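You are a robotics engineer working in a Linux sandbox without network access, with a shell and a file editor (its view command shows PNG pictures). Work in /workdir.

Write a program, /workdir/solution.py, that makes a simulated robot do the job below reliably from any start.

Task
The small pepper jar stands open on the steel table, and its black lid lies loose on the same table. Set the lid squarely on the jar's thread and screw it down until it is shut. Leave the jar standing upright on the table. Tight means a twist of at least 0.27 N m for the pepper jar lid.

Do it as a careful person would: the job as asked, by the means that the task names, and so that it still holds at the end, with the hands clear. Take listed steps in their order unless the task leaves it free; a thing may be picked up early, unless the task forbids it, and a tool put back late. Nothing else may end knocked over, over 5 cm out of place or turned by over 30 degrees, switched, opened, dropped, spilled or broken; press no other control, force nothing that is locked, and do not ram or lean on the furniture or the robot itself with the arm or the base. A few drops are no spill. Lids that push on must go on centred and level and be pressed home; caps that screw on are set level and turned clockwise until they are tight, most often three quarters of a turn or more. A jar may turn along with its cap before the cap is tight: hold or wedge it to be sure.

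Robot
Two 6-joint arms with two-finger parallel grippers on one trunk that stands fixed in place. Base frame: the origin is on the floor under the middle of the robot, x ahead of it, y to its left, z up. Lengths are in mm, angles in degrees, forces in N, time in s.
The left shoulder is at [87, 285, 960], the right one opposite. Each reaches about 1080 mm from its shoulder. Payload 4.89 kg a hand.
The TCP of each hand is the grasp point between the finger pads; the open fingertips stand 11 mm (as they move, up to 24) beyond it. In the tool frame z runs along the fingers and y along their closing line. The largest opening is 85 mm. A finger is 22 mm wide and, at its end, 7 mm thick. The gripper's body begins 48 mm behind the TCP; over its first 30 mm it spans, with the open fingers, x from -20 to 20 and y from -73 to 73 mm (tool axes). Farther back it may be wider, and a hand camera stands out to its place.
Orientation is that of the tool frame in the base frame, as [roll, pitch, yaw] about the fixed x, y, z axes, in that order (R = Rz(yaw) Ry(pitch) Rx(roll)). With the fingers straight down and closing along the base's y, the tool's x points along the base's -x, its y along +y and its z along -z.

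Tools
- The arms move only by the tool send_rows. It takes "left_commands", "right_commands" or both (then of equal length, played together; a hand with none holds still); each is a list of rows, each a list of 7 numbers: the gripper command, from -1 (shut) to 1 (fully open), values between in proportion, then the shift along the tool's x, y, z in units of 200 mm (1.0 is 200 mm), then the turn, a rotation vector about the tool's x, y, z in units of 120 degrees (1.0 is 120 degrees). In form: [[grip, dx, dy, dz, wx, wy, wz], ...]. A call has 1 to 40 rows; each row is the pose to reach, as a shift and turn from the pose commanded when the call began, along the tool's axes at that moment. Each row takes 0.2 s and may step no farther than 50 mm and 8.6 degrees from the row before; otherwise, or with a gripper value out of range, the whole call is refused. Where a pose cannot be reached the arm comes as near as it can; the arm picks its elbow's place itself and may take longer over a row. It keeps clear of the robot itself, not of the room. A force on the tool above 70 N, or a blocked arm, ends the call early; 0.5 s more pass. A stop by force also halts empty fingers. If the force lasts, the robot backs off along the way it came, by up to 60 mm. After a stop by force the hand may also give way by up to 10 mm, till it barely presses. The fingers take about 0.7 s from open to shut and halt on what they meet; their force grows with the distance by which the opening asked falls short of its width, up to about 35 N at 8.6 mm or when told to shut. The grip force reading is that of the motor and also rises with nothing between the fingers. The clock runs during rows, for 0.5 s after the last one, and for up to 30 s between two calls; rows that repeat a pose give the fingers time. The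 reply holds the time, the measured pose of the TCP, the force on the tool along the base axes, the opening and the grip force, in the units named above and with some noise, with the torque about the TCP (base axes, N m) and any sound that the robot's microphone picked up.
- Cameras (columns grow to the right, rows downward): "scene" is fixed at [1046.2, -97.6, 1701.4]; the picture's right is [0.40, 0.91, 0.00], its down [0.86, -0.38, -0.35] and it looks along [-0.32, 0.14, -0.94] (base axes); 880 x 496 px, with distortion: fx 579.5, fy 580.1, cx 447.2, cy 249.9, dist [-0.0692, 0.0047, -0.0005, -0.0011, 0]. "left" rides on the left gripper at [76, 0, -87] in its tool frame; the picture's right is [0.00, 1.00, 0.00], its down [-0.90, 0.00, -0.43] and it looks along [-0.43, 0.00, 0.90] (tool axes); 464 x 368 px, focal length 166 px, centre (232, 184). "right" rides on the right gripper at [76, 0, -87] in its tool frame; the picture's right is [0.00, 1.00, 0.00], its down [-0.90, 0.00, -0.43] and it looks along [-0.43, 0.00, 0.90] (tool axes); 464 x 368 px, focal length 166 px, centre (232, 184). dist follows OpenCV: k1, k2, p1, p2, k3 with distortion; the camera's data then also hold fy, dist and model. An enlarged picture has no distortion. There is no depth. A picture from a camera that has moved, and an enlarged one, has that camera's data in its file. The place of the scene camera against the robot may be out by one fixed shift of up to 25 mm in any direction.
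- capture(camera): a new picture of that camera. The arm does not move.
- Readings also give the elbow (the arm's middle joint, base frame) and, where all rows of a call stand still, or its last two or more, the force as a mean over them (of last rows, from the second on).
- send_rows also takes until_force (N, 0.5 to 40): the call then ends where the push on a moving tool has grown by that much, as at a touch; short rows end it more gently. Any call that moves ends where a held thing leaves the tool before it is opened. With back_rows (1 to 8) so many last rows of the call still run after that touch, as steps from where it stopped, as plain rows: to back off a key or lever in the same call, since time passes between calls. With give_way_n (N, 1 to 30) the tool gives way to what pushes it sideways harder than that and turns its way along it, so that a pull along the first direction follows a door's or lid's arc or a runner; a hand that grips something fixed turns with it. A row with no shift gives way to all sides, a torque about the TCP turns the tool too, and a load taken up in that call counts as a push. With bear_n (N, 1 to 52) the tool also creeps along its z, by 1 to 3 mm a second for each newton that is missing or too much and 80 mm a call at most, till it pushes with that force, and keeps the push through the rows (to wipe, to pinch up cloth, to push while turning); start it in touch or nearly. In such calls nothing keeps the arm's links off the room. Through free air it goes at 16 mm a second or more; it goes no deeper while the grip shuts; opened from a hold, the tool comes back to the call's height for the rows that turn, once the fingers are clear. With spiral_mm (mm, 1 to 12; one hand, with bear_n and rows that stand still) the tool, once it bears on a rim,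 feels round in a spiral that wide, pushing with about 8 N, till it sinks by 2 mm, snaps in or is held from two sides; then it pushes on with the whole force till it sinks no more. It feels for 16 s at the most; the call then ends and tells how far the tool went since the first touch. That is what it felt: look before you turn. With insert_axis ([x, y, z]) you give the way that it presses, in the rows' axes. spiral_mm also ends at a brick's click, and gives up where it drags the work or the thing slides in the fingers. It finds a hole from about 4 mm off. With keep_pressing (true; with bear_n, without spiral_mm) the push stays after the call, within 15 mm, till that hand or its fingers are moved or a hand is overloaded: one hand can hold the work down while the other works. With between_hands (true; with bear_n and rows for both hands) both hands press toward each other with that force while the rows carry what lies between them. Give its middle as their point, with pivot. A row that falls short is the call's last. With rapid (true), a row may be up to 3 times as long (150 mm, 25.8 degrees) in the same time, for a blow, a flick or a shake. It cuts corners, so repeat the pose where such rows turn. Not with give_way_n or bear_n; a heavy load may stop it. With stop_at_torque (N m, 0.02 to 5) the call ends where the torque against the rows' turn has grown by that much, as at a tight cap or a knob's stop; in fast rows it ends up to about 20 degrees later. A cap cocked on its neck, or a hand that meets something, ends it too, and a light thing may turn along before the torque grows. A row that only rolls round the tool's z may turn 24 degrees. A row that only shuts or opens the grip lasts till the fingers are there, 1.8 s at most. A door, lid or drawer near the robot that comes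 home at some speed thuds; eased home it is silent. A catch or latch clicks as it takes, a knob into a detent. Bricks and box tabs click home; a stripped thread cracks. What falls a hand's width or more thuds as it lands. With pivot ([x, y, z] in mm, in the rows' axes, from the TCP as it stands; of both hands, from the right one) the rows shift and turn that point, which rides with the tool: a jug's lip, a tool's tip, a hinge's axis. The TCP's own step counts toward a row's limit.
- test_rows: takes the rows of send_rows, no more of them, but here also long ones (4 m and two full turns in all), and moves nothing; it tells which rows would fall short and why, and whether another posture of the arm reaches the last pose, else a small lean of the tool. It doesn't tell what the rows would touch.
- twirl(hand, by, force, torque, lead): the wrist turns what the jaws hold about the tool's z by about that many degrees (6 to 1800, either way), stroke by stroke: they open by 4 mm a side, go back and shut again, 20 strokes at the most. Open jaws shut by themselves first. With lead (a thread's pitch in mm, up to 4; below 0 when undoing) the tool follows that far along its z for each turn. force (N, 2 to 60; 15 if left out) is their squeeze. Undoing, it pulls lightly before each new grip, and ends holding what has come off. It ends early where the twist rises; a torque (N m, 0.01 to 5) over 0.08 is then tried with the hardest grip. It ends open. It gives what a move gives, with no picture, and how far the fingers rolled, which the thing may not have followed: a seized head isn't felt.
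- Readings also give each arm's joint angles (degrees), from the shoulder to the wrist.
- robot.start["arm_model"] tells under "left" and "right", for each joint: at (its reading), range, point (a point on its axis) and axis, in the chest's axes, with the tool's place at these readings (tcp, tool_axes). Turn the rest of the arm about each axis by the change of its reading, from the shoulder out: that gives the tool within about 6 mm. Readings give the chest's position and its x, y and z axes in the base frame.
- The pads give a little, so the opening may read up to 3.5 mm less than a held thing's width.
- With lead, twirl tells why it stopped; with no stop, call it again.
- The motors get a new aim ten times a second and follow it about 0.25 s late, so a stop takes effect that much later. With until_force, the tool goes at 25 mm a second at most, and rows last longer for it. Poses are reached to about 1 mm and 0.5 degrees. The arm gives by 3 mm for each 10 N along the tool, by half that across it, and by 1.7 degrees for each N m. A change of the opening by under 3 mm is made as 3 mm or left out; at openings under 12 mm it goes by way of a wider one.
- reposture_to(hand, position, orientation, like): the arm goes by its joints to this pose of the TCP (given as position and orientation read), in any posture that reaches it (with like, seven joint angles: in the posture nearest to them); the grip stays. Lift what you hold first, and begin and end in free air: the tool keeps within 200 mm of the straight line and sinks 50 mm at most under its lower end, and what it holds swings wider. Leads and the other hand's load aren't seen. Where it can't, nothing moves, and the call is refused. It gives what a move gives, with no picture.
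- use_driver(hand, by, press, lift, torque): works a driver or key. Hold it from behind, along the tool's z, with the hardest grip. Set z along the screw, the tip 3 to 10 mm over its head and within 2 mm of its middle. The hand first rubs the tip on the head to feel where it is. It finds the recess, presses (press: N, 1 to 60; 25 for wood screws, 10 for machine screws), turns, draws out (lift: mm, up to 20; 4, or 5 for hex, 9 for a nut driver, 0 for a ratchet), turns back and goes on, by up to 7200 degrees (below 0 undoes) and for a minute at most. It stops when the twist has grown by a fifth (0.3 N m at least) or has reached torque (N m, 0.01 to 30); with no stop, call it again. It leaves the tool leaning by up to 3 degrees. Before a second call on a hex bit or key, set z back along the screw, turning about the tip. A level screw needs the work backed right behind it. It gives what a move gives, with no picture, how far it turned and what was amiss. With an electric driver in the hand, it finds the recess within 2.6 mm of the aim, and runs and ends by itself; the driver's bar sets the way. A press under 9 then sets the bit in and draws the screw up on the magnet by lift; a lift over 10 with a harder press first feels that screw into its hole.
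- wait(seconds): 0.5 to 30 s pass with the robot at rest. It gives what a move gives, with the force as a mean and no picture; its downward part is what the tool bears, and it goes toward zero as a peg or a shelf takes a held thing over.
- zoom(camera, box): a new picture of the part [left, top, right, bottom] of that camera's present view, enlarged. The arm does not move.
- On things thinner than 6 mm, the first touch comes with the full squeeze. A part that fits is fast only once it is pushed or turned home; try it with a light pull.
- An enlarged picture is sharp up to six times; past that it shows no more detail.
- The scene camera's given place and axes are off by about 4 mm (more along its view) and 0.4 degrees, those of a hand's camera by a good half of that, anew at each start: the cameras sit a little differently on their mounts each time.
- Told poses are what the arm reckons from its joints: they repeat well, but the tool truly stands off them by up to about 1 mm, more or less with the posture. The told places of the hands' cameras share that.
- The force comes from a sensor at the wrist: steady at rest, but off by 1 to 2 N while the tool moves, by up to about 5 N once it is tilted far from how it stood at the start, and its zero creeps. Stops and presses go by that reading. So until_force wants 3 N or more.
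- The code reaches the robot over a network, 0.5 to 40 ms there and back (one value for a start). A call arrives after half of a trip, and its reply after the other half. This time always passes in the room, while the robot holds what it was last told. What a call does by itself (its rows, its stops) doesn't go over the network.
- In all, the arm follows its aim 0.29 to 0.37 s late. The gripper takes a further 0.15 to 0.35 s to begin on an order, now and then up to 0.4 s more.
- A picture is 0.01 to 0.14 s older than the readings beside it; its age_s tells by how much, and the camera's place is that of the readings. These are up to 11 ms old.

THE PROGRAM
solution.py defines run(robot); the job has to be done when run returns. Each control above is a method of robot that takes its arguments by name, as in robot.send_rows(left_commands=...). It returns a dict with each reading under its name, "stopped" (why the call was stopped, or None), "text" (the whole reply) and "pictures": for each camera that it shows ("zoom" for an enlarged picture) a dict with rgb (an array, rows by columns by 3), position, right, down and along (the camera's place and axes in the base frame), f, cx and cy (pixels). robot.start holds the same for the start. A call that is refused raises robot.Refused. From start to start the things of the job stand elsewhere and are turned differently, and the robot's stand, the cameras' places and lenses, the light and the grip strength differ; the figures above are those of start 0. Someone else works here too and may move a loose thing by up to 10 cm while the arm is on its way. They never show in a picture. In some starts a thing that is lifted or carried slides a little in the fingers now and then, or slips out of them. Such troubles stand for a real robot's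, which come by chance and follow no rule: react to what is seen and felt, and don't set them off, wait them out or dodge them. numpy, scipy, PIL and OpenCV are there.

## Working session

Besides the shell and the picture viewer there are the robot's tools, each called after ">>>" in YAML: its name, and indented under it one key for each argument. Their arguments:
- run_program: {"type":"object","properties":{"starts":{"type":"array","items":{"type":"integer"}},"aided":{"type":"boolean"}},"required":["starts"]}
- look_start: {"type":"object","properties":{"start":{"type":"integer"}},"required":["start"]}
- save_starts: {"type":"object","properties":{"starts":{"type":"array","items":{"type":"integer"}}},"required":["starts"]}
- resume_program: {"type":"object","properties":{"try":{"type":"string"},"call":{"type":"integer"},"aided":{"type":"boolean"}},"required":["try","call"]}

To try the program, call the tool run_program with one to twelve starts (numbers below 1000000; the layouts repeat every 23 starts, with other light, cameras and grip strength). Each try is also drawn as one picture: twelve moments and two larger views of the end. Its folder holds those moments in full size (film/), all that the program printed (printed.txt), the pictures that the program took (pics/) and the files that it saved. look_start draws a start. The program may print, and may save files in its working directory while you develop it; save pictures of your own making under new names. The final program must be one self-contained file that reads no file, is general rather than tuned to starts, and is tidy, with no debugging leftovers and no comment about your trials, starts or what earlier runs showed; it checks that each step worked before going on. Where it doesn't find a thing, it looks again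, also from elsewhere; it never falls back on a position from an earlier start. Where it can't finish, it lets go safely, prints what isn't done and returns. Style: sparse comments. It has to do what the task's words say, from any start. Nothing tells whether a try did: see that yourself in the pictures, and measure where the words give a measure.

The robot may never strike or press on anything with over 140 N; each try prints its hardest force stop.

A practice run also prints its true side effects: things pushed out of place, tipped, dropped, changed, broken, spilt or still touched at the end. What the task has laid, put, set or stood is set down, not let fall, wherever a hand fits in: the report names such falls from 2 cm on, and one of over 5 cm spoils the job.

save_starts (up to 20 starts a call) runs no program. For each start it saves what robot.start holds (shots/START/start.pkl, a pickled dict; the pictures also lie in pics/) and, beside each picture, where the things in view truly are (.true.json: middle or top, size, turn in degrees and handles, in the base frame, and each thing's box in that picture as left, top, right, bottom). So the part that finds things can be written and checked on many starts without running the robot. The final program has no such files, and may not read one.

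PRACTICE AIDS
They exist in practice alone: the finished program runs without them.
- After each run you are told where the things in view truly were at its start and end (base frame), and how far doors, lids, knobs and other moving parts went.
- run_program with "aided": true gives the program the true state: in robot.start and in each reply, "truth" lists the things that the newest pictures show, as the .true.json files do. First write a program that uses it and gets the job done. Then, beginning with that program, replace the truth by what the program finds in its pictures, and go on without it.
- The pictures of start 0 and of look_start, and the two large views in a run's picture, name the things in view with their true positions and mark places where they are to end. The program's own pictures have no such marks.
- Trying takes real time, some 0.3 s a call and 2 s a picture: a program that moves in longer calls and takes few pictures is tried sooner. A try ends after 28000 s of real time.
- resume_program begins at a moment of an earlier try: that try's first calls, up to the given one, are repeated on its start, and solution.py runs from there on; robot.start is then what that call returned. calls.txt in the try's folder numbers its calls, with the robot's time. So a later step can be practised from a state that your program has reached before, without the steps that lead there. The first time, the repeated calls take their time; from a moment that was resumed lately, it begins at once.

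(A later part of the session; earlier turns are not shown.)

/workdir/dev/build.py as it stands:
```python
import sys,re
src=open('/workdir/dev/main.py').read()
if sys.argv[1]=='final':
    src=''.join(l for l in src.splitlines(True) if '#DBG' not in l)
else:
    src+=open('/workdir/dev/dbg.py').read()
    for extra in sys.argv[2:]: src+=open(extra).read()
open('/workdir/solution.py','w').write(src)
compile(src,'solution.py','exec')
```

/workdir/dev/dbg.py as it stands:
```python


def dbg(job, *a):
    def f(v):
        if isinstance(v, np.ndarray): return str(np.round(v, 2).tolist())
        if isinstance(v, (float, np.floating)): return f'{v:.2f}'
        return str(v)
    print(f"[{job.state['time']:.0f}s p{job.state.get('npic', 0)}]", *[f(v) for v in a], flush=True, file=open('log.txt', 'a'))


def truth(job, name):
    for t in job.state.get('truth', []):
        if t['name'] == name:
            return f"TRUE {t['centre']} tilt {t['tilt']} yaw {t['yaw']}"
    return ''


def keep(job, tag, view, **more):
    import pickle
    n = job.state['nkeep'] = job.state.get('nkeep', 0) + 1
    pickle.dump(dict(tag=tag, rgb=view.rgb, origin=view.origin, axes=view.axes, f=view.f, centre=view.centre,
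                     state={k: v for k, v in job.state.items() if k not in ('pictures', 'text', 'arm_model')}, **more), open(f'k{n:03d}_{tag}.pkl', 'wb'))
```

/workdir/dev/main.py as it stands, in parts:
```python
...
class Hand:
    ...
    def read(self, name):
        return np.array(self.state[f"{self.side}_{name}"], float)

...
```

>>> run_program:
  starts: [7001,7002,7003,7004,7005,7006,7007,7008,7009,7010,7011,7012]

```text
start 7001: the program ran to its end; ended at 167 s after 99 calls; force stops 0; side effects: none; picture: runs/022_start7001/film.png
truly, at the start (base frame, mm): pepper jar middle [826.0, 140.0, 777.0], turned 7.0 degrees; rice wine bottle middle [664.0, 396.0, 870.0], turned 0.0 degrees; rice wine bottle middle [678.0, 568.0, 890.0], turned 0.0 degrees
truly, at the end (base frame, mm): pepper jar middle [768.0, 99.0, 777.0], turned -18.0 degrees; pepper jar lid middle [768.0, 99.0, 829.0], turned 92.0 degrees; rice wine bottle middle [664.0, 396.0, 870.0], turned 0.0 degrees

start 7002: the program ran to its end; ended at 140 s after 82 calls; force stops 0; side effects: none; picture: runs/022_start7002/film.png
truly, at the start (base frame, mm): pepper jar middle [989.0, 66.0, 777.0], turned 130.0 degrees; rice wine bottle middle [930.0, 346.0, 870.0], turned 0.0 degrees; rice wine bottle middle [944.0, 518.0, 890.0], turned 0.0 degrees; pepper jar lid middle [900.0, -120.0, 728.0], turned 0.0 degrees
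truly, at the end (base frame, mm): pepper jar middle [811.0, 42.0, 777.0], turned 127.0 degrees; pepper jar lid middle [811.0, 42.0, 829.0], turned 96.0 degrees; rice wine bottle middle [930.0, 346.0, 870.0], turned 0.0 degrees

start 7003: the program ran to its end; ended at 172 s after 100 calls; force stops 0; side effects: none; picture: runs/022_start7003/film.png
truly, at the start (base frame, mm): pepper jar middle [866.0, 117.0, 777.0], turned 46.0 degrees; rice wine bottle middle [782.0, 592.0, 870.0], turned 0.0 degrees; pepper jar lid middle [900.0, -20.0, 728.0], turned 0.0 degrees
truly, at the end (base frame, mm): pepper jar middle [777.0, 100.0, 777.0], turned 71.0 degrees; pepper jar lid middle [777.0, 100.0, 829.0], turned 94.0 degrees

start 7004: the program ran to its end; ended at 163 s after 95 calls; force stops 0; side effects: none; picture: runs/022_start7004/film.png
truly, at the start (base frame, mm): pepper jar middle [824.0, -16.0, 777.0], turned 96.0 degrees; rice wine bottle middle [911.0, 446.0, 870.0], turned 0.0 degrees; pepper jar lid middle [900.0, -20.0, 728.0], turned 0.0 degrees
truly, at the end (base frame, mm): pepper jar middle [735.0, -20.0, 777.0], turned 116.0 degrees; pepper jar lid middle [735.0, -20.0, 829.0], turned 95.0 degrees

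start 7005: the program ran to its end; ended at 169 s after 100 calls; force stops 0; side effects: none; picture: runs/022_start7005/film.png
truly, at the start (base frame, mm): pepper jar middle [795.0, 407.0, 777.0], turned 166.0 degrees; rice wine bottle middle [832.0, 533.0, 870.0], turned 0.0 degrees
truly, at the end (base frame, mm): pepper jar middle [752.0, 118.0, 777.0], turned 112.0 degrees; pepper jar lid middle [752.0, 118.0, 829.0], turned 96.0 degrees; rice wine bottle middle [832.0, 533.0, 870.0], turned 0.0 degrees

start 7006: the program ran to its end; ended at 167 s after 101 calls; force stops 0; side effects: none; picture: runs/022_start7006/film.png
truly, at the start (base frame, mm): pepper jar middle [781.0, 78.0, 777.0], turned 115.0 degrees; rice wine bottle middle [880.0, 446.0, 870.0], turned 0.0 degrees; rice wine bottle middle [894.0, 618.0, 890.0], turned 0.0 degrees
truly, at the end (base frame, mm): pepper jar middle [784.0, 77.0, 777.0], turned 134.0 degrees; pepper jar lid middle [784.0, 77.0, 829.0], turned 94.0 degrees; rice wine bottle middle [880.0, 446.0, 870.0], turned 0.0 degrees

start 7007: the program ran to its end; ended at 172 s after 102 calls; force stops 0; side effects: none; picture: runs/022_start7007/film.png
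truly, at the start (base frame, mm): pepper jar middle [890.0, 87.0, 777.0], turned -155.0 degrees; rice wine bottle middle [832.0, 377.0, 870.0], turned 0.0 degrees; rice wine bottle middle [846.0, 549.0, 890.0], turned 0.0 degrees
truly, at the end (base frame, mm): pepper jar middle [793.0, 81.0, 777.0], turned -152.0 degrees; pepper jar lid middle [793.0, 81.0, 829.0], turned 96.0 degrees; rice wine bottle middle [832.0, 377.0, 870.0], turned 0.0 degrees

start 7008: the program ran to its end; ended at 174 s after 104 calls; force stops 0; side effects: none; picture: runs/022_start7008/film.png
truly, at the start (base frame, mm): pepper jar middle [831.0, 327.0, 777.0], turned -98.0 degrees; rice wine bottle middle [782.0, 485.0, 870.0], turned 0.0 degrees; rice wine bottle middle [796.0, 657.0, 890.0], turned 0.0 degrees; pepper jar lid middle [900.0, -70.0, 728.0], turned 0.0 degrees
truly, at the end (base frame, mm): pepper jar middle [685.0, 198.0, 777.0], turned -142.0 degrees; pepper jar lid middle [685.0, 198.0, 829.0], turned 95.0 degrees; rice wine bottle middle [782.0, 485.0, 870.0], turned 0.0 degrees

start 7009: the program ran to its end; ended at 164 s after 97 calls; force stops 0; side effects: none; picture: runs/022_start7009/film.png
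truly, at the start (base frame, mm): pepper jar middle [709.0, 202.0, 777.0], turned 107.0 degrees; rice wine bottle middle [782.0, 631.0, 870.0], turned 0.0 degrees
truly, at the end (base frame, mm): pepper jar middle [687.0, 201.0, 777.0], turned 128.0 degrees; pepper jar lid middle [687.0, 201.0, 829.0], turned 95.0 degrees

start 7010: the program ran to its end; ended at 147 s after 87 calls; force stops 0; side effects: none; picture: runs/022_start7010/film.png
truly, at the start (base frame, mm): pepper jar middle [920.0, 358.0, 777.0], turned 167.0 degrees; rice wine bottle middle [782.0, 452.0, 870.0], turned 0.0 degrees; pepper jar lid middle [900.0, -120.0, 728.0], turned 0.0 degrees; rice wine bottle middle [796.0, 624.0, 890.0], turned 0.0 degrees
truly, at the end (base frame, mm): pepper jar middle [733.0, 158.0, 777.0], turned 114.0 degrees; pepper jar lid middle [733.0, 158.0, 829.0], turned 87.0 degrees; rice wine bottle middle [782.0, 452.0, 870.0], turned 0.0 degrees

start 7011: the program ran to its end; ended at 174 s after 97 calls; force stops 0; side effects: none; picture: runs/022_start7011/film.png
truly, at the start (base frame, mm): pepper jar middle [995.0, 22.0, 777.0], turned 103.0 degrees; rice wine bottle middle [785.0, 346.0, 870.0], turned 0.0 degrees; rice wine bottle middle [799.0, 518.0, 890.0], turned 0.0 degrees
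truly, at the end (base frame, mm): pepper jar middle [852.0, -19.0, 777.0], turned 94.0 degrees; pepper jar lid middle [852.0, -19.0, 829.0], turned 96.0 degrees; rice wine bottle middle [785.0, 346.0, 870.0], turned 0.0 degrees

start 7012: the program ran to its end; ended at 167 s after 97 calls; force stops 0; side effects: none; picture: runs/022_start7012/film.png
truly, at the start (base frame, mm): pepper jar middle [830.0, 118.0, 777.0], turned -29.0 degrees; rice wine bottle middle [795.0, 396.0, 870.0], turned 0.0 degrees; rice wine bottle middle [809.0, 568.0, 890.0], turned 0.0 degrees
truly, at the end (base frame, mm): pepper jar middle [788.0, 79.0, 777.0], turned -23.0 degrees; pepper jar lid middle [788.0, 79.0, 829.0], turned 95.0 degrees; rice wine bottle middle [795.0, 396.0, 870.0], turned 0.0 degrees
```

```bash
cd /workdir; python3 dev/odd.py 022
```

```text
7003 slid [-0.28 -0.33 17.89] down 783.4
7005 slid [-2.590e+00 -1.000e-02  2.341e+01]
7006 slid [-0.65 -0.04 19.77]
7010 down 782.6
7012 slid [-8.900e-01 -3.000e-02  3.198e+01]
```

```bash
cd /workdir; grep "grip jar\|carried\|down\|see jar" runs/022_start7003/log.txt | tail -6; sed -n 24,36p runs/022_start7003/calls.txt | tr '\n' ';'; cat > solution.py <<'E'
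def run(robot):
    r = robot.capture(camera="left")
    print(r['left_position'], r['left_ft_force'], r['left_torque'], [(t['name'], t['centre'], t['tilt']) for t in r['truth']])
E
```

```text
[42s p12] grip jar 51.1 34.7 [3.1, 3.3, 0.7] 
[48s p12] carried [766.2, 100.6, 783.3] 50.0 
[49s p12] down [766.3, 100.5, 783.4] 
[51s p13] see jar [777.14, 100.07, 719.76] 0.98 1.00 
[56s p13] grip jar 50.0 35.2 [3.7, 4.1, -0.4] 
[172s p24] see jar [779.28, 99.59, 718.89] 0.98 1.00 
24 38.2 s send_rows;25 39.5 s send_rows;26 41.6 s send_rows;27 43.1 s send_rows;28 45.7 s send_rows;29 47.8 s send_rows;30 49.0 s send_rows;31 50.6 s send_rows;32 50.7 s zoom;33 52.6 s send_rows;34 53.9 s send_rows;35 56.4 s send_rows;36 58.1 s send_rows;
```

>>> resume_program:
  try: "022_start7003"
  call: 27
  aided: true

```text
start 7003: the program crashed; ended at 43 s after 1 calls; force stops 0; side effects: pepper jar is still touched; picture: runs/023_start7003/film.png
truly, at the start (base frame, mm): pepper jar middle [866.0, 117.0, 777.0], turned 46.0 degrees; rice wine bottle middle [782.0, 592.0, 870.0], turned 0.0 degrees; pepper jar lid middle [900.0, -20.0, 728.0], turned 0.0 degrees
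truly, at the end (base frame, mm): pepper jar middle [866.0, 117.0, 782.0], turned 46.0 degrees; pepper jar lid middle [900.0, -20.0, 728.0], turned 0.0 degrees
Traceback (most recent call last):
  File "solution.py", line 3, in run
    print(r['left_position'], r['left_ft_force'], r['left_torque'], [(t['name'], t['centre'], t['tilt']) for t in r['truth']])
          ~^^^^^^^^^^^^^^^^^
KeyError: 'left_position'
```

>>> resume_program:
  try: "022_start7003"
  call: 30
  aided: true

```text
start 7003: the program crashed; ended at 49 s after 1 calls; force stops 0; side effects: pepper jar is still touched; picture: runs/024_start7003/film.png
truly, at the start (base frame, mm): pepper jar middle [866.0, 117.0, 777.0], turned 46.0 degrees; rice wine bottle middle [782.0, 592.0, 870.0], turned 0.0 degrees; pepper jar lid middle [900.0, -20.0, 728.0], turned 0.0 degrees
truly, at the end (base frame, mm): pepper jar middle [779.0, 100.0, 777.0], turned 71.0 degrees; pepper jar lid middle [900.0, -20.0, 728.0], turned 0.0 degrees
Traceback (most recent call last):
  File "solution.py", line 3, in run
    print(r['left_position'], r['left_ft_force'], r['left_torque'], [(t['name'], t['centre'], t['tilt']) for t in r['truth']])
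          ~^^^^^^^^^^^^^^^^^
KeyError: 'left_position'
```

```bash
cd /workdir; python3 dev/build.py dbg; ls runs/024_start7003 runs/024_start7003/pics runs/024_start7003/film | tr '\n' ' '; python3 -c "
import cv2
im=cv2.imread('runs/024_start7003/film.png'); print(im.shape); cv2.imwrite('/tmp/o.png',im[-410:])"
```

```text
runs/024_start7003: calls.txt film film.png pics printed.txt solution.py  runs/024_start7003/film: 00_42s.png 01_42s.png 02_42s.png 03_48s.png 04_48s.png 05_48s.png 06_48s.png 07_48s.png 08_48s.png 09_49s.png 10_49s.png 11_49s.png  runs/024_start7003/pics: 039_left.json 039_left.png (1000, 1280, 3)
```

View /tmp/o.png

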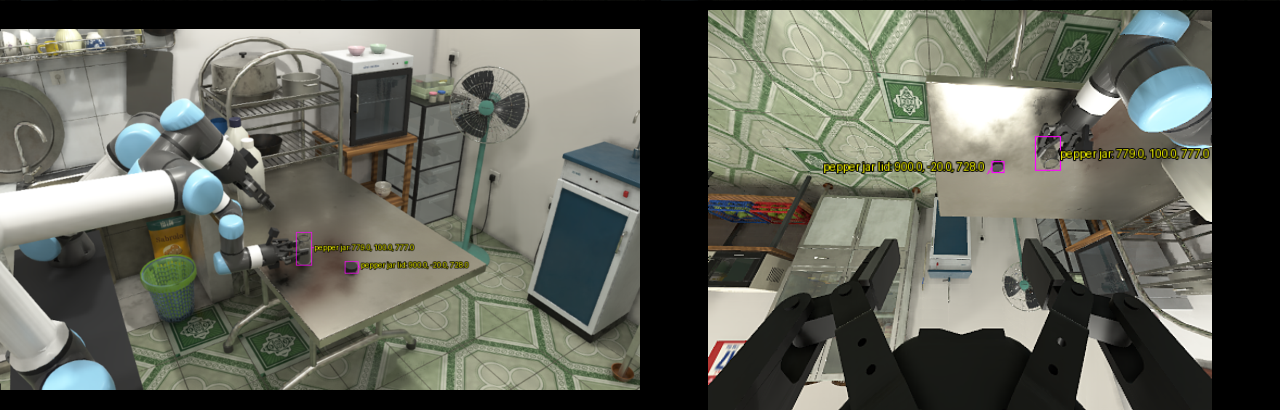

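>>> run_program:
  starts: [880001,880002,880003,880004,880005,880006,880007,880008,880009,880010,880011,880012]

```text
start 880001: the program ran to its end; ended at 164 s after 98 calls; force stops 0; side effects: none; picture: runs/025_start880001/film.png
truly, at the start (base frame, mm): pepper jar middle [991.0, 140.0, 777.0], turned -90.0 degrees; rice wine bottle middle [946.0, 446.0, 870.0], turned 0.0 degrees
truly, at the end (base frame, mm): pepper jar middle [787.0, 79.0, 777.0], turned -79.0 degrees; pepper jar lid middle [787.0, 79.0, 829.0], turned 96.0 degrees; rice wine bottle middle [946.0, 446.0, 870.0], turned 0.0 degrees

start 880002: the program ran to its end; ended at 172 s after 100 calls; force stops 0; side effects: none; picture: runs/025_start880002/film.png
truly, at the start (base frame, mm): pepper jar middle [905.0, -103.0, 777.0], turned -21.0 degrees
truly, at the end (base frame, mm): pepper jar middle [849.0, -21.0, 777.0], turned 0.0 degrees; pepper jar lid middle [849.0, -21.0, 829.0], turned 96.0 degrees; rice wine bottle middle [985.0, 346.0, 870.0], turned 0.0 degrees

start 880003: the program ran to its end; ended at 173 s after 96 calls; force stops 0; side effects: none; picture: runs/025_start880003/film.png
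truly, at the start (base frame, mm): pepper jar middle [1030.0, 169.0, 777.0], turned 125.0 degrees; rice wine bottle middle [1020.0, 346.0, 870.0], turned 0.0 degrees
truly, at the end (base frame, mm): pepper jar middle [811.0, 39.0, 777.0], turned 99.0 degrees; pepper jar lid middle [811.0, 39.0, 829.0], turned 96.0 degrees; rice wine bottle middle [1020.0, 346.0, 870.0], turned 0.0 degrees

start 880004: the program ran to its end; ended at 175 s after 101 calls; force stops 0; side effects: none; picture: runs/025_start880004/film.png
truly, at the start (base frame, mm): pepper jar middle [1020.0, -10.0, 777.0], turned 94.0 degrees; rice wine bottle middle [832.0, 514.0, 870.0], turned 0.0 degrees
truly, at the end (base frame, mm): pepper jar middle [812.0, 42.0, 777.0], turned 112.0 degrees; pepper jar lid middle [812.0, 42.0, 829.0], turned 95.0 degrees

start 880005: the program ran to its end; ended at 166 s after 95 calls; force stops 0; side effects: none; picture: runs/025_start880005/film.png
truly, at the start (base frame, mm): pepper jar middle [773.0, 258.0, 777.0], turned 56.0 degrees; rice wine bottle middle [832.0, 520.0, 870.0], turned 0.0 degrees; rice wine bottle middle [846.0, 692.0, 890.0], turned 0.0 degrees
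truly, at the end (base frame, mm): pepper jar middle [751.0, 120.0, 777.0], turned 66.0 degrees; pepper jar lid middle [751.0, 120.0, 829.0], turned 96.0 degrees; rice wine bottle middle [832.0, 520.0, 870.0], turned 0.0 degrees

start 880006: the program ran to its end; ended at 161 s after 95 calls; force stops 0; side effects: none; picture: runs/025_start880006/film.png
truly, at the start (base frame, mm): pepper jar middle [776.0, 133.0, 777.0], turned -113.0 degrees; rice wine bottle middle [847.0, 396.0, 870.0], turned 0.0 degrees
truly, at the end (base frame, mm): pepper jar middle [789.0, 82.0, 777.0], turned -94.0 degrees; pepper jar lid middle [789.0, 82.0, 829.0], turned 88.0 degrees; rice wine bottle middle [847.0, 396.0, 870.0], turned 0.0 degrees

start 880007: the program ran to its end; ended at 172 s after 102 calls; force stops 0; side effects: none; picture: runs/025_start880007/film.png
truly, at the start (base frame, mm): pepper jar middle [887.0, 137.0, 777.0], turned -126.0 degrees; rice wine bottle middle [832.0, 417.0, 870.0], turned 0.0 degrees; rice wine bottle middle [846.0, 589.0, 890.0], turned 0.0 degrees
truly, at the end (base frame, mm): pepper jar middle [790.0, 78.0, 777.0], turned -122.0 degrees; pepper jar lid middle [790.0, 78.0, 829.0], turned 96.0 degrees; rice wine bottle middle [832.0, 417.0, 870.0], turned 0.0 degrees

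start 880008: the program ran to its end; ended at 173 s after 100 calls; force stops 0; side effects: none; picture: runs/025_start880008/film.png
truly, at the start (base frame, mm): pepper jar middle [819.0, -90.0, 777.0], turned 60.0 degrees; rice wine bottle middle [875.0, 396.0, 870.0], turned 0.0 degrees; pepper jar lid middle [900.0, -70.0, 728.0], turned 0.0 degrees
truly, at the end (base frame, mm): pepper jar middle [737.0, -21.0, 777.0], turned 74.0 degrees; pepper jar lid middle [737.0, -21.0, 829.0], turned 95.0 degrees

start 880009: the program ran to its end; ended at 162 s after 99 calls; force stops 0; side effects: none; picture: runs/025_start880009/film.png
truly, at the start (base frame, mm): pepper jar middle [715.0, 88.0, 777.0], turned 128.0 degrees; rice wine bottle middle [820.0, 396.0, 870.0], turned 0.0 degrees; rice wine bottle middle [834.0, 568.0, 890.0], turned 0.0 degrees; pepper jar lid middle [900.0, -70.0, 728.0], turned 0.0 degrees
truly, at the end (base frame, mm): pepper jar middle [717.0, 85.0, 777.0], turned 148.0 degrees; pepper jar lid middle [717.0, 85.0, 829.0], turned 95.0 degrees; rice wine bottle middle [820.0, 396.0, 870.0], turned 0.0 degrees

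start 880010: the program ran to its end; ended at 171 s after 103 calls; force stops 0; side effects: none; picture: runs/025_start880010/film.png
truly, at the start (base frame, mm): pepper jar middle [857.0, 141.0, 777.0], turned 174.0 degrees; rice wine bottle middle [832.0, 562.0, 870.0], turned 0.0 degrees
truly, at the end (base frame, mm): pepper jar middle [784.0, 81.0, 777.0], turned -171.0 degrees; pepper jar lid middle [784.0, 81.0, 829.0], turned 95.0 degrees

start 880011: the program ran to its end; ended at 190 s after 114 calls; force stops 0; side effects: none; picture: runs/025_start880011/film.png
truly, at the start (base frame, mm): pepper jar middle [740.0, 285.0, 777.0], turned 47.0 degrees; rice wine bottle middle [832.0, 461.0, 870.0], turned 0.0 degrees; rice wine bottle middle [846.0, 634.0, 890.0], turned 0.0 degrees
truly, at the end (base frame, mm): pepper jar middle [745.0, 122.0, 777.0], turned 57.0 degrees; pepper jar lid middle [745.0, 122.0, 829.0], turned 93.0 degrees; rice wine bottle middle [832.0, 461.0, 870.0], turned 0.0 degrees

start 880012: the program ran to its end; ended at 171 s after 97 calls; force stops 0; side effects: none; picture: runs/025_start880012/film.png
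truly, at the start (base frame, mm): pepper jar middle [826.0, 140.0, 777.0], turned 7.0 degrees; rice wine bottle middle [664.0, 396.0, 870.0], turned 0.0 degrees; rice wine bottle middle [678.0, 568.0, 890.0], turned 0.0 degrees; pepper jar lid middle [900.0, -70.0, 728.0], turned 0.0 degrees
truly, at the end (base frame, mm): pepper jar middle [772.0, 99.0, 777.0], turned -18.0 degrees; pepper jar lid middle [772.0, 99.0, 829.0], turned 94.0 degrees; rice wine bottle middle [664.0, 396.0, 870.0], turned 0.0 degrees
```

```bash
cd /workdir; python3 dev/odd.py 025
```

```text
880006 down 782.5
880008 down 782.9
880011 pinches 3 [84s p18] STOP right stopped in row 5 (right hand): the held thing left the tool; the commanded pose is now th [84s p18] SLIPPED right stopped in row 5 (right hand): the held thing left the tool; the commanded pose is now [93s p21] search near [940.9, -73.2, 720.0] 0.97
```

```bash
cd /workdir; sed -n '/] axis/,/] touch/p' runs/025_start880011/log.txt | sed 's/stopped in.*measured one//' | cut -c1-130
```

```text
[66s p15] axis [744.95, 121.72, 720.0] bias [3.9, 1.21, 0.39]
[66s p16] mouth 0.30 ring [5.46, 1.16, 1.02]
[72s p17] see lid [949.91, -69.84, 717.65] 0.90 0.88 hollow 0.11 
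[74s p18] see lid [949.3, -70.14, 719.39] 0.88 0.96 hollow 0.16 
[81s p18] pinch 21.58 17 [945.7, -71.6, 746.4] 43.7 23.5 
[84s p18] STOP right  [898.4, -95.7, 756.0]
[84s p18] SLIPPED right  [898.4, -95.7, 756.0] 10.9  
[88s p19] mouth 0.32 ring [5.26, 1.2, 1.17]
[91s p20] see lid [891.01, -78.4, 716.06] 0.15 0.12 hollow 0.02 
[93s p21] search near [940.9, -73.2, 720.0] 0.97
[96s p22] see lid [942.91, -73.42, 717.6] 0.92 0.91 hollow 0.11 
[98s p23] see lid [941.87, -73.72, 719.42] 0.91 0.96 hollow 0.14 
[105s p23] pinch 21.49 17 [938.9, -75.6, 746.0] 43.2 23.6 
[111s p23] put lid [886.5, -101.4, 745.6] 43.2 
[118s p24] see lid [889.78, -100.46, 718.68] 0.85 0.89 hollow -0.05 
[121s p25] see lid [889.65, -99.88, 719.58] 0.75 0.88 hollow -0.11 
[127s p25] pinch 21.09 0 [889.4, -100.0, 743.0] 43.2 23.5 
[134s p25] route right 2 16.41 [744.95, 121.72, 870.5]
[139s p26] in hand [-0.74, 0.18, 23.2] 0.79 0.91 world [746.13, 121.68, 848.0] 
[142s p26] above [0.07, 0.31, 118.4]  
[145s p26] touch [0.37, 0.11, 104.1] 
```

```bash
cd /workdir; cp dev/main.py dev/main_v6.py; python3 dev/build.py final; grep -n "dbg\|DBG\|keep(\|truth\|open(\|pickle" solution.py; python3 - <<'E'
import ast,collections
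t=ast.parse(open('/workdir/solution.py').read())
loads=collections.Counter()
for n in ast.walk(t):
    if isinstance(n,ast.Name) and isinstance(n.ctx,ast.Load): loads[n.id]+=1
    if isinstance(n,ast.Attribute) and isinstance(n.ctx,ast.Load): loads[n.attr]+=1
for n in ast.walk(t):
    if isinstance(n,(ast.FunctionDef,ast.ClassDef)) and not loads[n.name] and n.name not in('run','__init__'): print('unused def',n.name)
    if isinstance(n,ast.Attribute) and isinstance(n.ctx,ast.Store) and not loads[n.attr]: print('unused attr',n.attr)
    if isinstance(n,ast.Name) and isinstance(n.ctx,ast.Store) and not loads[n.id] and n.id!='_': print('unused name',n.id)
    if isinstance(n,ast.FunctionDef):
        L={x.id for x in ast.walk(n) if isinstance(x,ast.Name) and isinstance(x.ctx,ast.Load)}
        for x in ast.walk(n):
            if isinstance(x,ast.Name) and isinstance(x.ctx,ast.Store) and x.id not in L and x.id!='_': print('unused local',n.name,x.id)
        for a in n.args.args:
            if a.arg not in L: print('unused arg',n.name,a.arg)
E
awk 'length>120' solution.py; sed -n '/    def plan_pinch/,$p' solution.py
```

```text
unused arg leave_jar self
unused local screw stopped
    def plan_pinch(self):
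        """The most upright way to take the lid where it lies: (heading, lean)."""
        hand = self.capper
        obstacles = self.obstacles(hand, lid=False)
        radial = bearing(self.lid - hand.kin.base)
        for wanted, bend in ((25, 22), (15, 12), (4, 8)):
            for lean in (SLANT,) if self.inverted else (0, 10, 17, 24, 31, SLANT, 44):
                for change in sorted(range(-90, 91, 15), key=abs):
                    poses = [pinch_pose(self.lid, radial + change, lean, up) for up in (0, 50, 130)]
                    if hand.clearance(poses, obstacles, bend=bend) > wanted:
                        return radial + change, lean
        return None

    def pinch_lid(self, heading, lean):
        """Come down on the lid, looking at each step; False if it is not where it was."""
        hand = self.capper
        for up in (130, 45):
            if up > 100:
                self.travel(hand, *pinch_pose(self.lid, heading, lean, up))
            else:
                hand.move(*pinch_pose(self.lid, heading, lean, up), step=20)
            seen = self.see_lid(hand)
            if seen is None or norm(seen - self.lid) > 14 or self.inverted and lean != SLANT:
                hand.move(*pinch_pose(self.lid, heading, lean, 130))
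                self.lid = seen if seen is not None else self.search_near(hand, LID, self.lid, 0.55)
                return False
            self.lid = seen
        hand.move(*pinch_pose(self.lid, heading, lean, 22), step=12)
        hand.move(*pinch_pose(self.lid, heading, lean), step=4, until_force=5)
        held = hand.p[2] < pinch_pose(self.lid, heading, lean, 4)[0][2] and hand.grip(LID_WIDTH)
        if not held:
            self.leave_lid()
        return held

    def leave_lid(self, rise=60):
        self.capper.jaws(62)
        self.capper.move(self.capper.p + rise * UP, step=15)

    def put_lid(self, pose):
        hand = self.capper
        hand.move(*raised(pose, 10), step=15)
        hand.move(*raised(pose, -4), step=1.5, until_force=4)
        self.leave_lid()

    def put_lid_back(self):
        hand = self.capper
        self.travel(hand, self.lid + max(hand.p[2] - TABLE_Z, 40) * UP, hand.upright())
        self.put_lid(pinch_pose(self.lid, bearing(-hand.R[:, 0]), 0))

    def bring_lid_nearer(self, heading, lean):
        hand = self.capper
        obstacles = self.obstacles(hand, lid=False)
        for spot in self.spots(self.lid, False):
            radial = bearing(spot - hand.kin.base)
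            if hand.clearance([pinch_pose(spot, radial, 0, up) for up in (0, 50, 130)], obstacles, bend=26) < 35:
                continue
            poses = path([pinch_pose(foot, heading, lean, 10) for foot in (self.lid, spot)])
            if hand.clearance(poses, obstacles, bend=6) > min(20, hand.clearance(poses[:1], obstacles, bend=6) - 2):
                hand.move(*poses[0], step=4)
                self.lid = spot
                return self.put_lid(pinch_pose(spot, heading, lean))
        raise Trouble("there is no free place to take the lid from above")

    def turn_lid_over(self, heading):
        """Stand the lid on its edge, take it from the other side, and lay it down open side under."""
        hand = self.capper
        obstacles = self.obstacles(hand)
        for spot, change in product(self.spots(self.lid, False), (0, 30, -30, 60, -60)):
            first, last = [pinch_pose(spot, heading + change, lean) for lean in (SLANT, SLANT - 90)]
            stood, taken = on_edge(first, spot, 90), on_edge(last, spot, -90)
            there = [raised(pose, 15) for pose in ((hand.p, hand.R), first, stood)]
            onward = [stood, raised(stood, 60), raised(taken, 60), taken, last, raised(last, 60)]
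            if hand.clearance(path(onward), obstacles) > 20 and hand.clearance(path(there), obstacles, bend=6) > 3:
                break
        else:
            raise Trouble("the lid lies upside down, and there is no room to turn it over")
        for pose in there:
            hand.move(*pose, step=10)
        self.lid, self.inverted = spot, False
        self.put_lid(stood)
        hand.move(*raised(taken, 60))
        hand.move(*taken, step=5, until_force=5)
        if not hand.grip(LID_WIDTH):
            return self.leave_lid()
        hand.move(*raised(taken, 15), step=5)
        hand.move(*raised(last, 25))
        self.put_lid(last)

    def fetch_lid(self):
        """End with the lid held from straight above; False if it is out of sight or reach."""
        hand = self.capper
        for _ in range(6):
            hand.jaws(66)
            plan = None if self.lid is None else self.plan_pinch()
            if plan is None:
                break
            heading, lean = plan
            if not self.pinch_lid(heading, lean):
                continue
            if self.inverted:
                self.turn_lid_over(heading)
            elif lean:
                self.bring_lid_nearer(heading, lean)
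            else:
                return True
        self.lid, self.misses = None, self.misses + 1
        if self.misses > 3:
            raise Trouble("the lid could not be picked up")
        return False

    def lid_in_hand(self):
        """The held lid's foot along the tool's axes, or None if it has tipped or slid too far."""
        hand = self.capper
        p, R = hand.p, hand.R
        view = hand.look(p + 15 * R[:, 2], 78)
        foot, _, share = locate(view, LID_HELD, p + PINCH * R[:, 2], 10, 12, -R[:, 2])
        foot = R.T @ (foot - p)
        return foot if share > 0.65 and abs(foot[0]) < 7 and foot[2] > 16 else None

    def lid_on_jar(self):
        """Seen from the holding hand: the lid's foot, counted from the jar's, and its tilt; None on a bare jar."""
        view = self.holder.look(self.jar + 108 * UP, 70)
        jar = locate(view, RING_FRONT, self.jar, 12, 9)[0]
        mouth, shoulder = [np.nanmedian(sample(view.smooth, outline(view, np.array(arc(22, h, -50, 50, 30)), jar)[0]))
                           for h in (JAR_HEIGHT + 1, RING_HEIGHT - 10)]
        if mouth > shoulder - 0.15:
            return None
        foot, axis, share = locate(view, LID_CLOSE, jar + 108 * UP, 8, 9, UP, np.eye(3)[:2])
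        return (foot - jar, tilt(axis)) if share > 0.68 else (SHUT * UP, 90.0)

    def carry_lid(self):
        """Bring the lid low over the table up to the jar, then over its neck."""
        hand = self.capper
        R = hand.upright()
        hand.move(hand.p + 15 * UP, R, 5)
        away = flat(hand.p - self.jar)
        beside = hand.p - away + 115 * unit(away + [1e-6, 0, 0])
        if norm(away) > 130 and hand.clearance(path([(hand.p, R), (beside, R)]), self.obstacles(hand)) > 15:
            hand.move(beside, R, 20)
        hand.move(flat(hand.p) + (TABLE_Z + HOVER + PINCH) * UP, R, 20)
        self.travel(hand, self.jar + (HOVER + PINCH) * UP, R)

    def lower_lid(self, base, R):
        """Lower the lid until it bears, feeling for the neck if it rests on the rim. True once it has sunk."""
        hand = self.capper
        hand.settle(base + (JAR_HEIGHT + 5) * UP, R)
        for feel in (False, False, True):
            if feel:
                hand.rest(4, bear_n=7, spiral_mm=4)
            else:
                hand.move(base + (SEATED - 4) * UP, R, 1.5, until_force=3.5)
            if (hand.p - base)[2] < SEATED + 2:
                return True
        return False

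    def seat_lid(self):
        """Set the held lid level on the thread; if that fails, put it back to be picked up anew."""
        hand = self.capper
        self.turned = self.twist = 0.0
        for _ in range(2):
            foot, R = self.lid_in_hand(), hand.upright()
            if foot is None:
                break
            base = self.jar - R @ foot
            if self.lower_lid(base, R):
                return self.leave_lid(35)
            hand.move(base + HOVER * UP, R, 10)
        self.put_lid_back()

    def grip_on_jar(self, foot, roll):
        hand = self.capper
        hand.jaws(62)
        if norm(flat(hand.p - self.jar)) > 20:
            self.travel(hand, self.jar + (HOVER + PINCH + 30) * UP, tool_axes(bearing(self.jar - hand.kin.base), 0))
        hand.spin_to(roll)
        R, p = hand.upright(), self.jar + foot + PINCH * UP
        hand.move(p + 20 * UP, R, 12)
        if not hand.move(p, R, 5, until_force=5):
            hand.settle(p, R)
        if norm(hand.p - p) < 4 and hand.grip(LID_WIDTH):
            return True
        self.leave_lid(35)
        return False

    def screw(self, height):
        """One clockwise stroke. It ends when the lid is tight or binds early, or at the wrist's limit."""
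        hand = self.capper
        idle = hand.read("torque")[2]
        if not self.grip_on_jar(height * UP, -165):
            return
        idle = (idle + hand.read("torque")[2]) / 2
        start, firm, self.twist = hand.roll - self.turned, 0, 0.0
        for _ in range(40):
            early = self.turned < 150 and height > SHUT + 1.5
            if self.twist > (TWIST_BINDS if early else TWIST_AIM) or firm > 3 or hand.roll > 165:
                break
            angle, step = (70, 9) if early else (20, 3) if self.twist < 0.1 else (4, 2)
            angle = min(angle, 170 - hand.roll)
            stopped = hand.spin(angle, step, angle / 90, stop_at_torque=0.25)
            self.turned, self.twist = hand.roll - start, hand.read("torque")[2] - idle
            firm += self.twist > TWIST_ENOUGH
        self.leave_lid(35)

    def take_off(self, foot):
        """Undo a lid that does not sit square and put it back on the table."""
        hand = self.capper
        angle = min(self.turned + 30, 320) if self.turned else 0
        if not self.grip_on_jar(foot, angle / 2):
            return
        for part in range(int(np.ceil(angle / 110))):
            hand.spin(-min(angle - 110 * part, 110), 9, -1)
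        if hand.move(hand.p + (HOVER - foot[2]) * UP, step=3, until_force=6):
            self.turned = 180.0
            self.leave_lid(35)
        else:
            self.turned = self.twist = 0.0
            self.put_lid_back()

    def cap(self):
        """Take the next step that the state of the jar calls for. True once it is shut and tight."""
        seen = self.lid_on_jar()
        if seen is None:
            if self.fetch_lid():
                self.carry_lid()
                self.seat_lid()
            else:
                self.leave_jar(self.holder)
            return False
        foot, askew = seen
        square = askew < 3.5 and foot[2] < SEATED + 2.5
        shut = square and foot[2] < SHUT + 1.5
        if shut and self.twist > TWIST_ENOUGH:
            return True
        if shut or square and self.twist < TWIST_BINDS:
            self.screw(foot[2])
        else:
            self.take_off(foot)
        return False

    def work(self):
        for _ in range(14):
            try:
                if not self.holder.load:
                    self.secure_jar()
                    self.find_neck()
                if self.cap():
                    break
            except Slipped:
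                if norm(flat(self.capper.p - self.jar)) > 100:
                    self.lid = on_table(self.capper.p)
                self.leave_lid()
        else:
            raise Trouble("the lid would not go on tight")
        self.capper.move(self.capper.p + 90 * UP)
        self.leave_jar(self.holder)
        if self.see_jar(self.holder) is None and self.search_near(self.holder, JAR, self.jar, 0.45) is None:
            raise Trouble("the lid is tight, but the jar was not seen standing upright")

    def let_go(self):
        """Set down whatever is still held, and back away from it."""
        for hand in (self.capper, self.holder):
            if hand.load == LID_WIDTH:
                hand.load = None
                hand.move(on_table(hand.p), step=5, until_force=4)
                self.leave_lid(90)
            elif hand.load == JAR_WIDTH:
                self.put_jar(hand)
                self.leave_jar(hand)


def run(robot):
    job = Job(robot)
    try:
        job.work()
    except (Trouble, robot.Refused) as trouble:
        print(f"Not done: shutting the pepper jar and leaving it upright; {trouble}.")
        with suppress(Slipped, robot.Refused):
            job.let_go()
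```

```bash
cd /workdir && grep -n "stopped" dev/main.py && grep -n "def leave_jar" -A22 dev/main.py && grep -n "def lid_on_jar" -A50 dev/main.py
```

```text
403:        """Play (shift, turn) steps given in mm and degrees along the tool's axes; gives why it stopped."""
406:        stopped = self.call("send_rows", **{self.side + "_commands": rows}, **options)["stopped"]
407:        if stopped and not options: dbg(self, 'STOP', self.side, stopped, self.p)  #DBG
409:            dbg(self, 'SLIPPED', self.side, stopped, self.p, self.read('finger_gap'), truth(self, 'pepper jar lid'), truth(self, 'pepper jar'))  #DBG
412:        return stopped
421:            stopped = self.send(steps + steps[-1:] * 2, **options)
422:            if stopped or len(part) == len(poses) or norm(self.p - part[-1][0]) > 10:
423:                return stopped
594:                raise Trouble(f"the {hand.side} hand was stopped on its way")
1053:            stopped = hand.spin(angle, step, angle / 90, stop_at_torque=0.25)
1056:            dbg(self, 'screw', self.turned, self.twist, hand.read('ft_force'), hand.p[2], self.holder.read('torque')[2], self.holder.read('finger_gap'), str(stopped)[:30], truth(self, 'pepper jar lid'), truth(self, 'pepper jar'))  #DBG
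768:    def leave_jar(self, hand):
769-        hand.jaws(85)
770-        hand.move(hand.p - 110 * unit(flat(hand.R[:, 2])), step=15)
771-
772-    def put_jar(self, hand):
773-        self.jar = on_table(hand.p + 5 * unit(flat(hand.R[:, 2])))
774-        if hand.load:
775-            hand.move(*hold_pose(self.jar, bearing(hand.R[:, 2]), up=-4), step=1.5, until_force=3.5)
776-        dbg(self, 'down', hand.p, truth(self, 'pepper jar'))  #DBG
777-        hand.jaws(72)
778-
779-    def carry_jar(self, hand, legs):
780-        """Carry the jar just above the table, set it down, and let it stand before gripping it anew."""
781-        with suppress(Slipped):
782-            hand.move(*hold_pose(self.jar, legs[0][1], up=6), step=3)
783-            for foot, heading in legs[1:]:
784-                if hand.move(*hold_pose(foot, heading, up=6), step=12):
785-                    break
786-        dbg(self, 'carried', hand.p, hand.read('finger_gap'), truth(self, 'pepper jar'))  #DBG
787-        self.put_jar(hand)
788-        seen = self.see_jar(hand)
789-        self.jar = self.jar if seen is None else seen
790-        if seen is None or norm(seen - legs[-1][0]) > 12 or hand is not self.holder:
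967:    def lid_on_jar(self):
968-        """Seen from the holding hand: the lid's foot, counted from the jar's, and its tilt; None on a bare jar."""
969-        view = self.holder.look(self.jar + 108 * UP, 70)
970-        jar = locate(view, RING_FRONT, self.jar, 12, 9)[0]
971-        mouth, shoulder = [np.nanmedian(sample(view.smooth, outline(view, np.array(arc(22, h, -50, 50, 30)), jar)[0]))
972-                           for h in (JAR_HEIGHT + 1, RING_HEIGHT - 10)]
973-        dbg(self, 'mouth', mouth - shoulder, 'ring', jar - self.jar)  #DBG
974-        if mouth > shoulder - 0.15:
975-            return None
976-        foot, axis, share = locate(view, LID_CLOSE, jar + 108 * UP, 8, 9, UP, np.eye(3)[:2])
977-        keep(self, 'onjar', view, found=foot, axis=axis, jar=jar, guess=self.jar)  #DBG
978-        dbg(self, 'on jar', 'lid', foot - jar, tilt(axis), view.score, share, truth(self, 'pepper jar lid'))  #DBG
979-        return (foot - jar, tilt(axis)) if share > 0.68 else (SHUT * UP, 90.0)
980-
981-    def carry_lid(self):
982-        """Bring the lid low over the table up to the jar, then over its neck."""
983-        hand = self.capper
984-        R = hand.upright()
985-        hand.move(hand.p + 15 * UP, R, 5)
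986-        away = flat(hand.p - self.jar)
987-        beside = hand.p - away + 115 * unit(away + [1e-6, 0, 0])
988-        if norm(away) > 130 and hand.clearance(path([(hand.p, R), (beside, R)]), self.obstacles(hand)) > 15:
989-            hand.move(beside, R, 20)
990-        hand.move(flat(hand.p) + (TABLE_Z + HOVER + PINCH) * UP, R, 20)
991-        self.travel(hand, self.jar + (HOVER + PINCH) * UP, R)
992-
993-    def lower_lid(self, base, R):
994-        """Lower the lid until it bears, feeling for the neck if it rests on the rim. True once it has sunk."""
995-        hand = self.capper
996-        hand.settle(base + (JAR_HEIGHT + 5) * UP, R)
997-        dbg(self, 'above', hand.p - base, truth(self, 'pepper jar lid'), truth(self, 'pepper jar'))  #DBG
998-        for feel in (False, False, True):
999-            if feel:
1000-                hand.rest(4, bear_n=7, spiral_mm=4)
1001-                dbg(self, 'SPIRAL', hand.p - base, truth(self, 'pepper jar lid'))  #DBG
1002-            else:
1003-                hand.move(base + (SEATED - 4) * UP, R, 1.5, until_force=3.5)
1004-                dbg(self, 'touch', hand.p - base, truth(self, 'pepper jar lid'))  #DBG
1005-            if (hand.p - base)[2] < SEATED + 2:
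1006-                return True
1007-        return False
1008-
1009-    def seat_lid(self):
1010-        """Set the held lid level on the thread; if that fails, put it back to be picked up anew."""
1011-        hand = self.capper
1012-        self.turned = self.twist = 0.0
1013-        for _ in range(2):
1014-            foot, R = self.lid_in_hand(), hand.upright()
1015-            if foot is None:
1016-                break
1017-            base = self.jar - R @ foot
```

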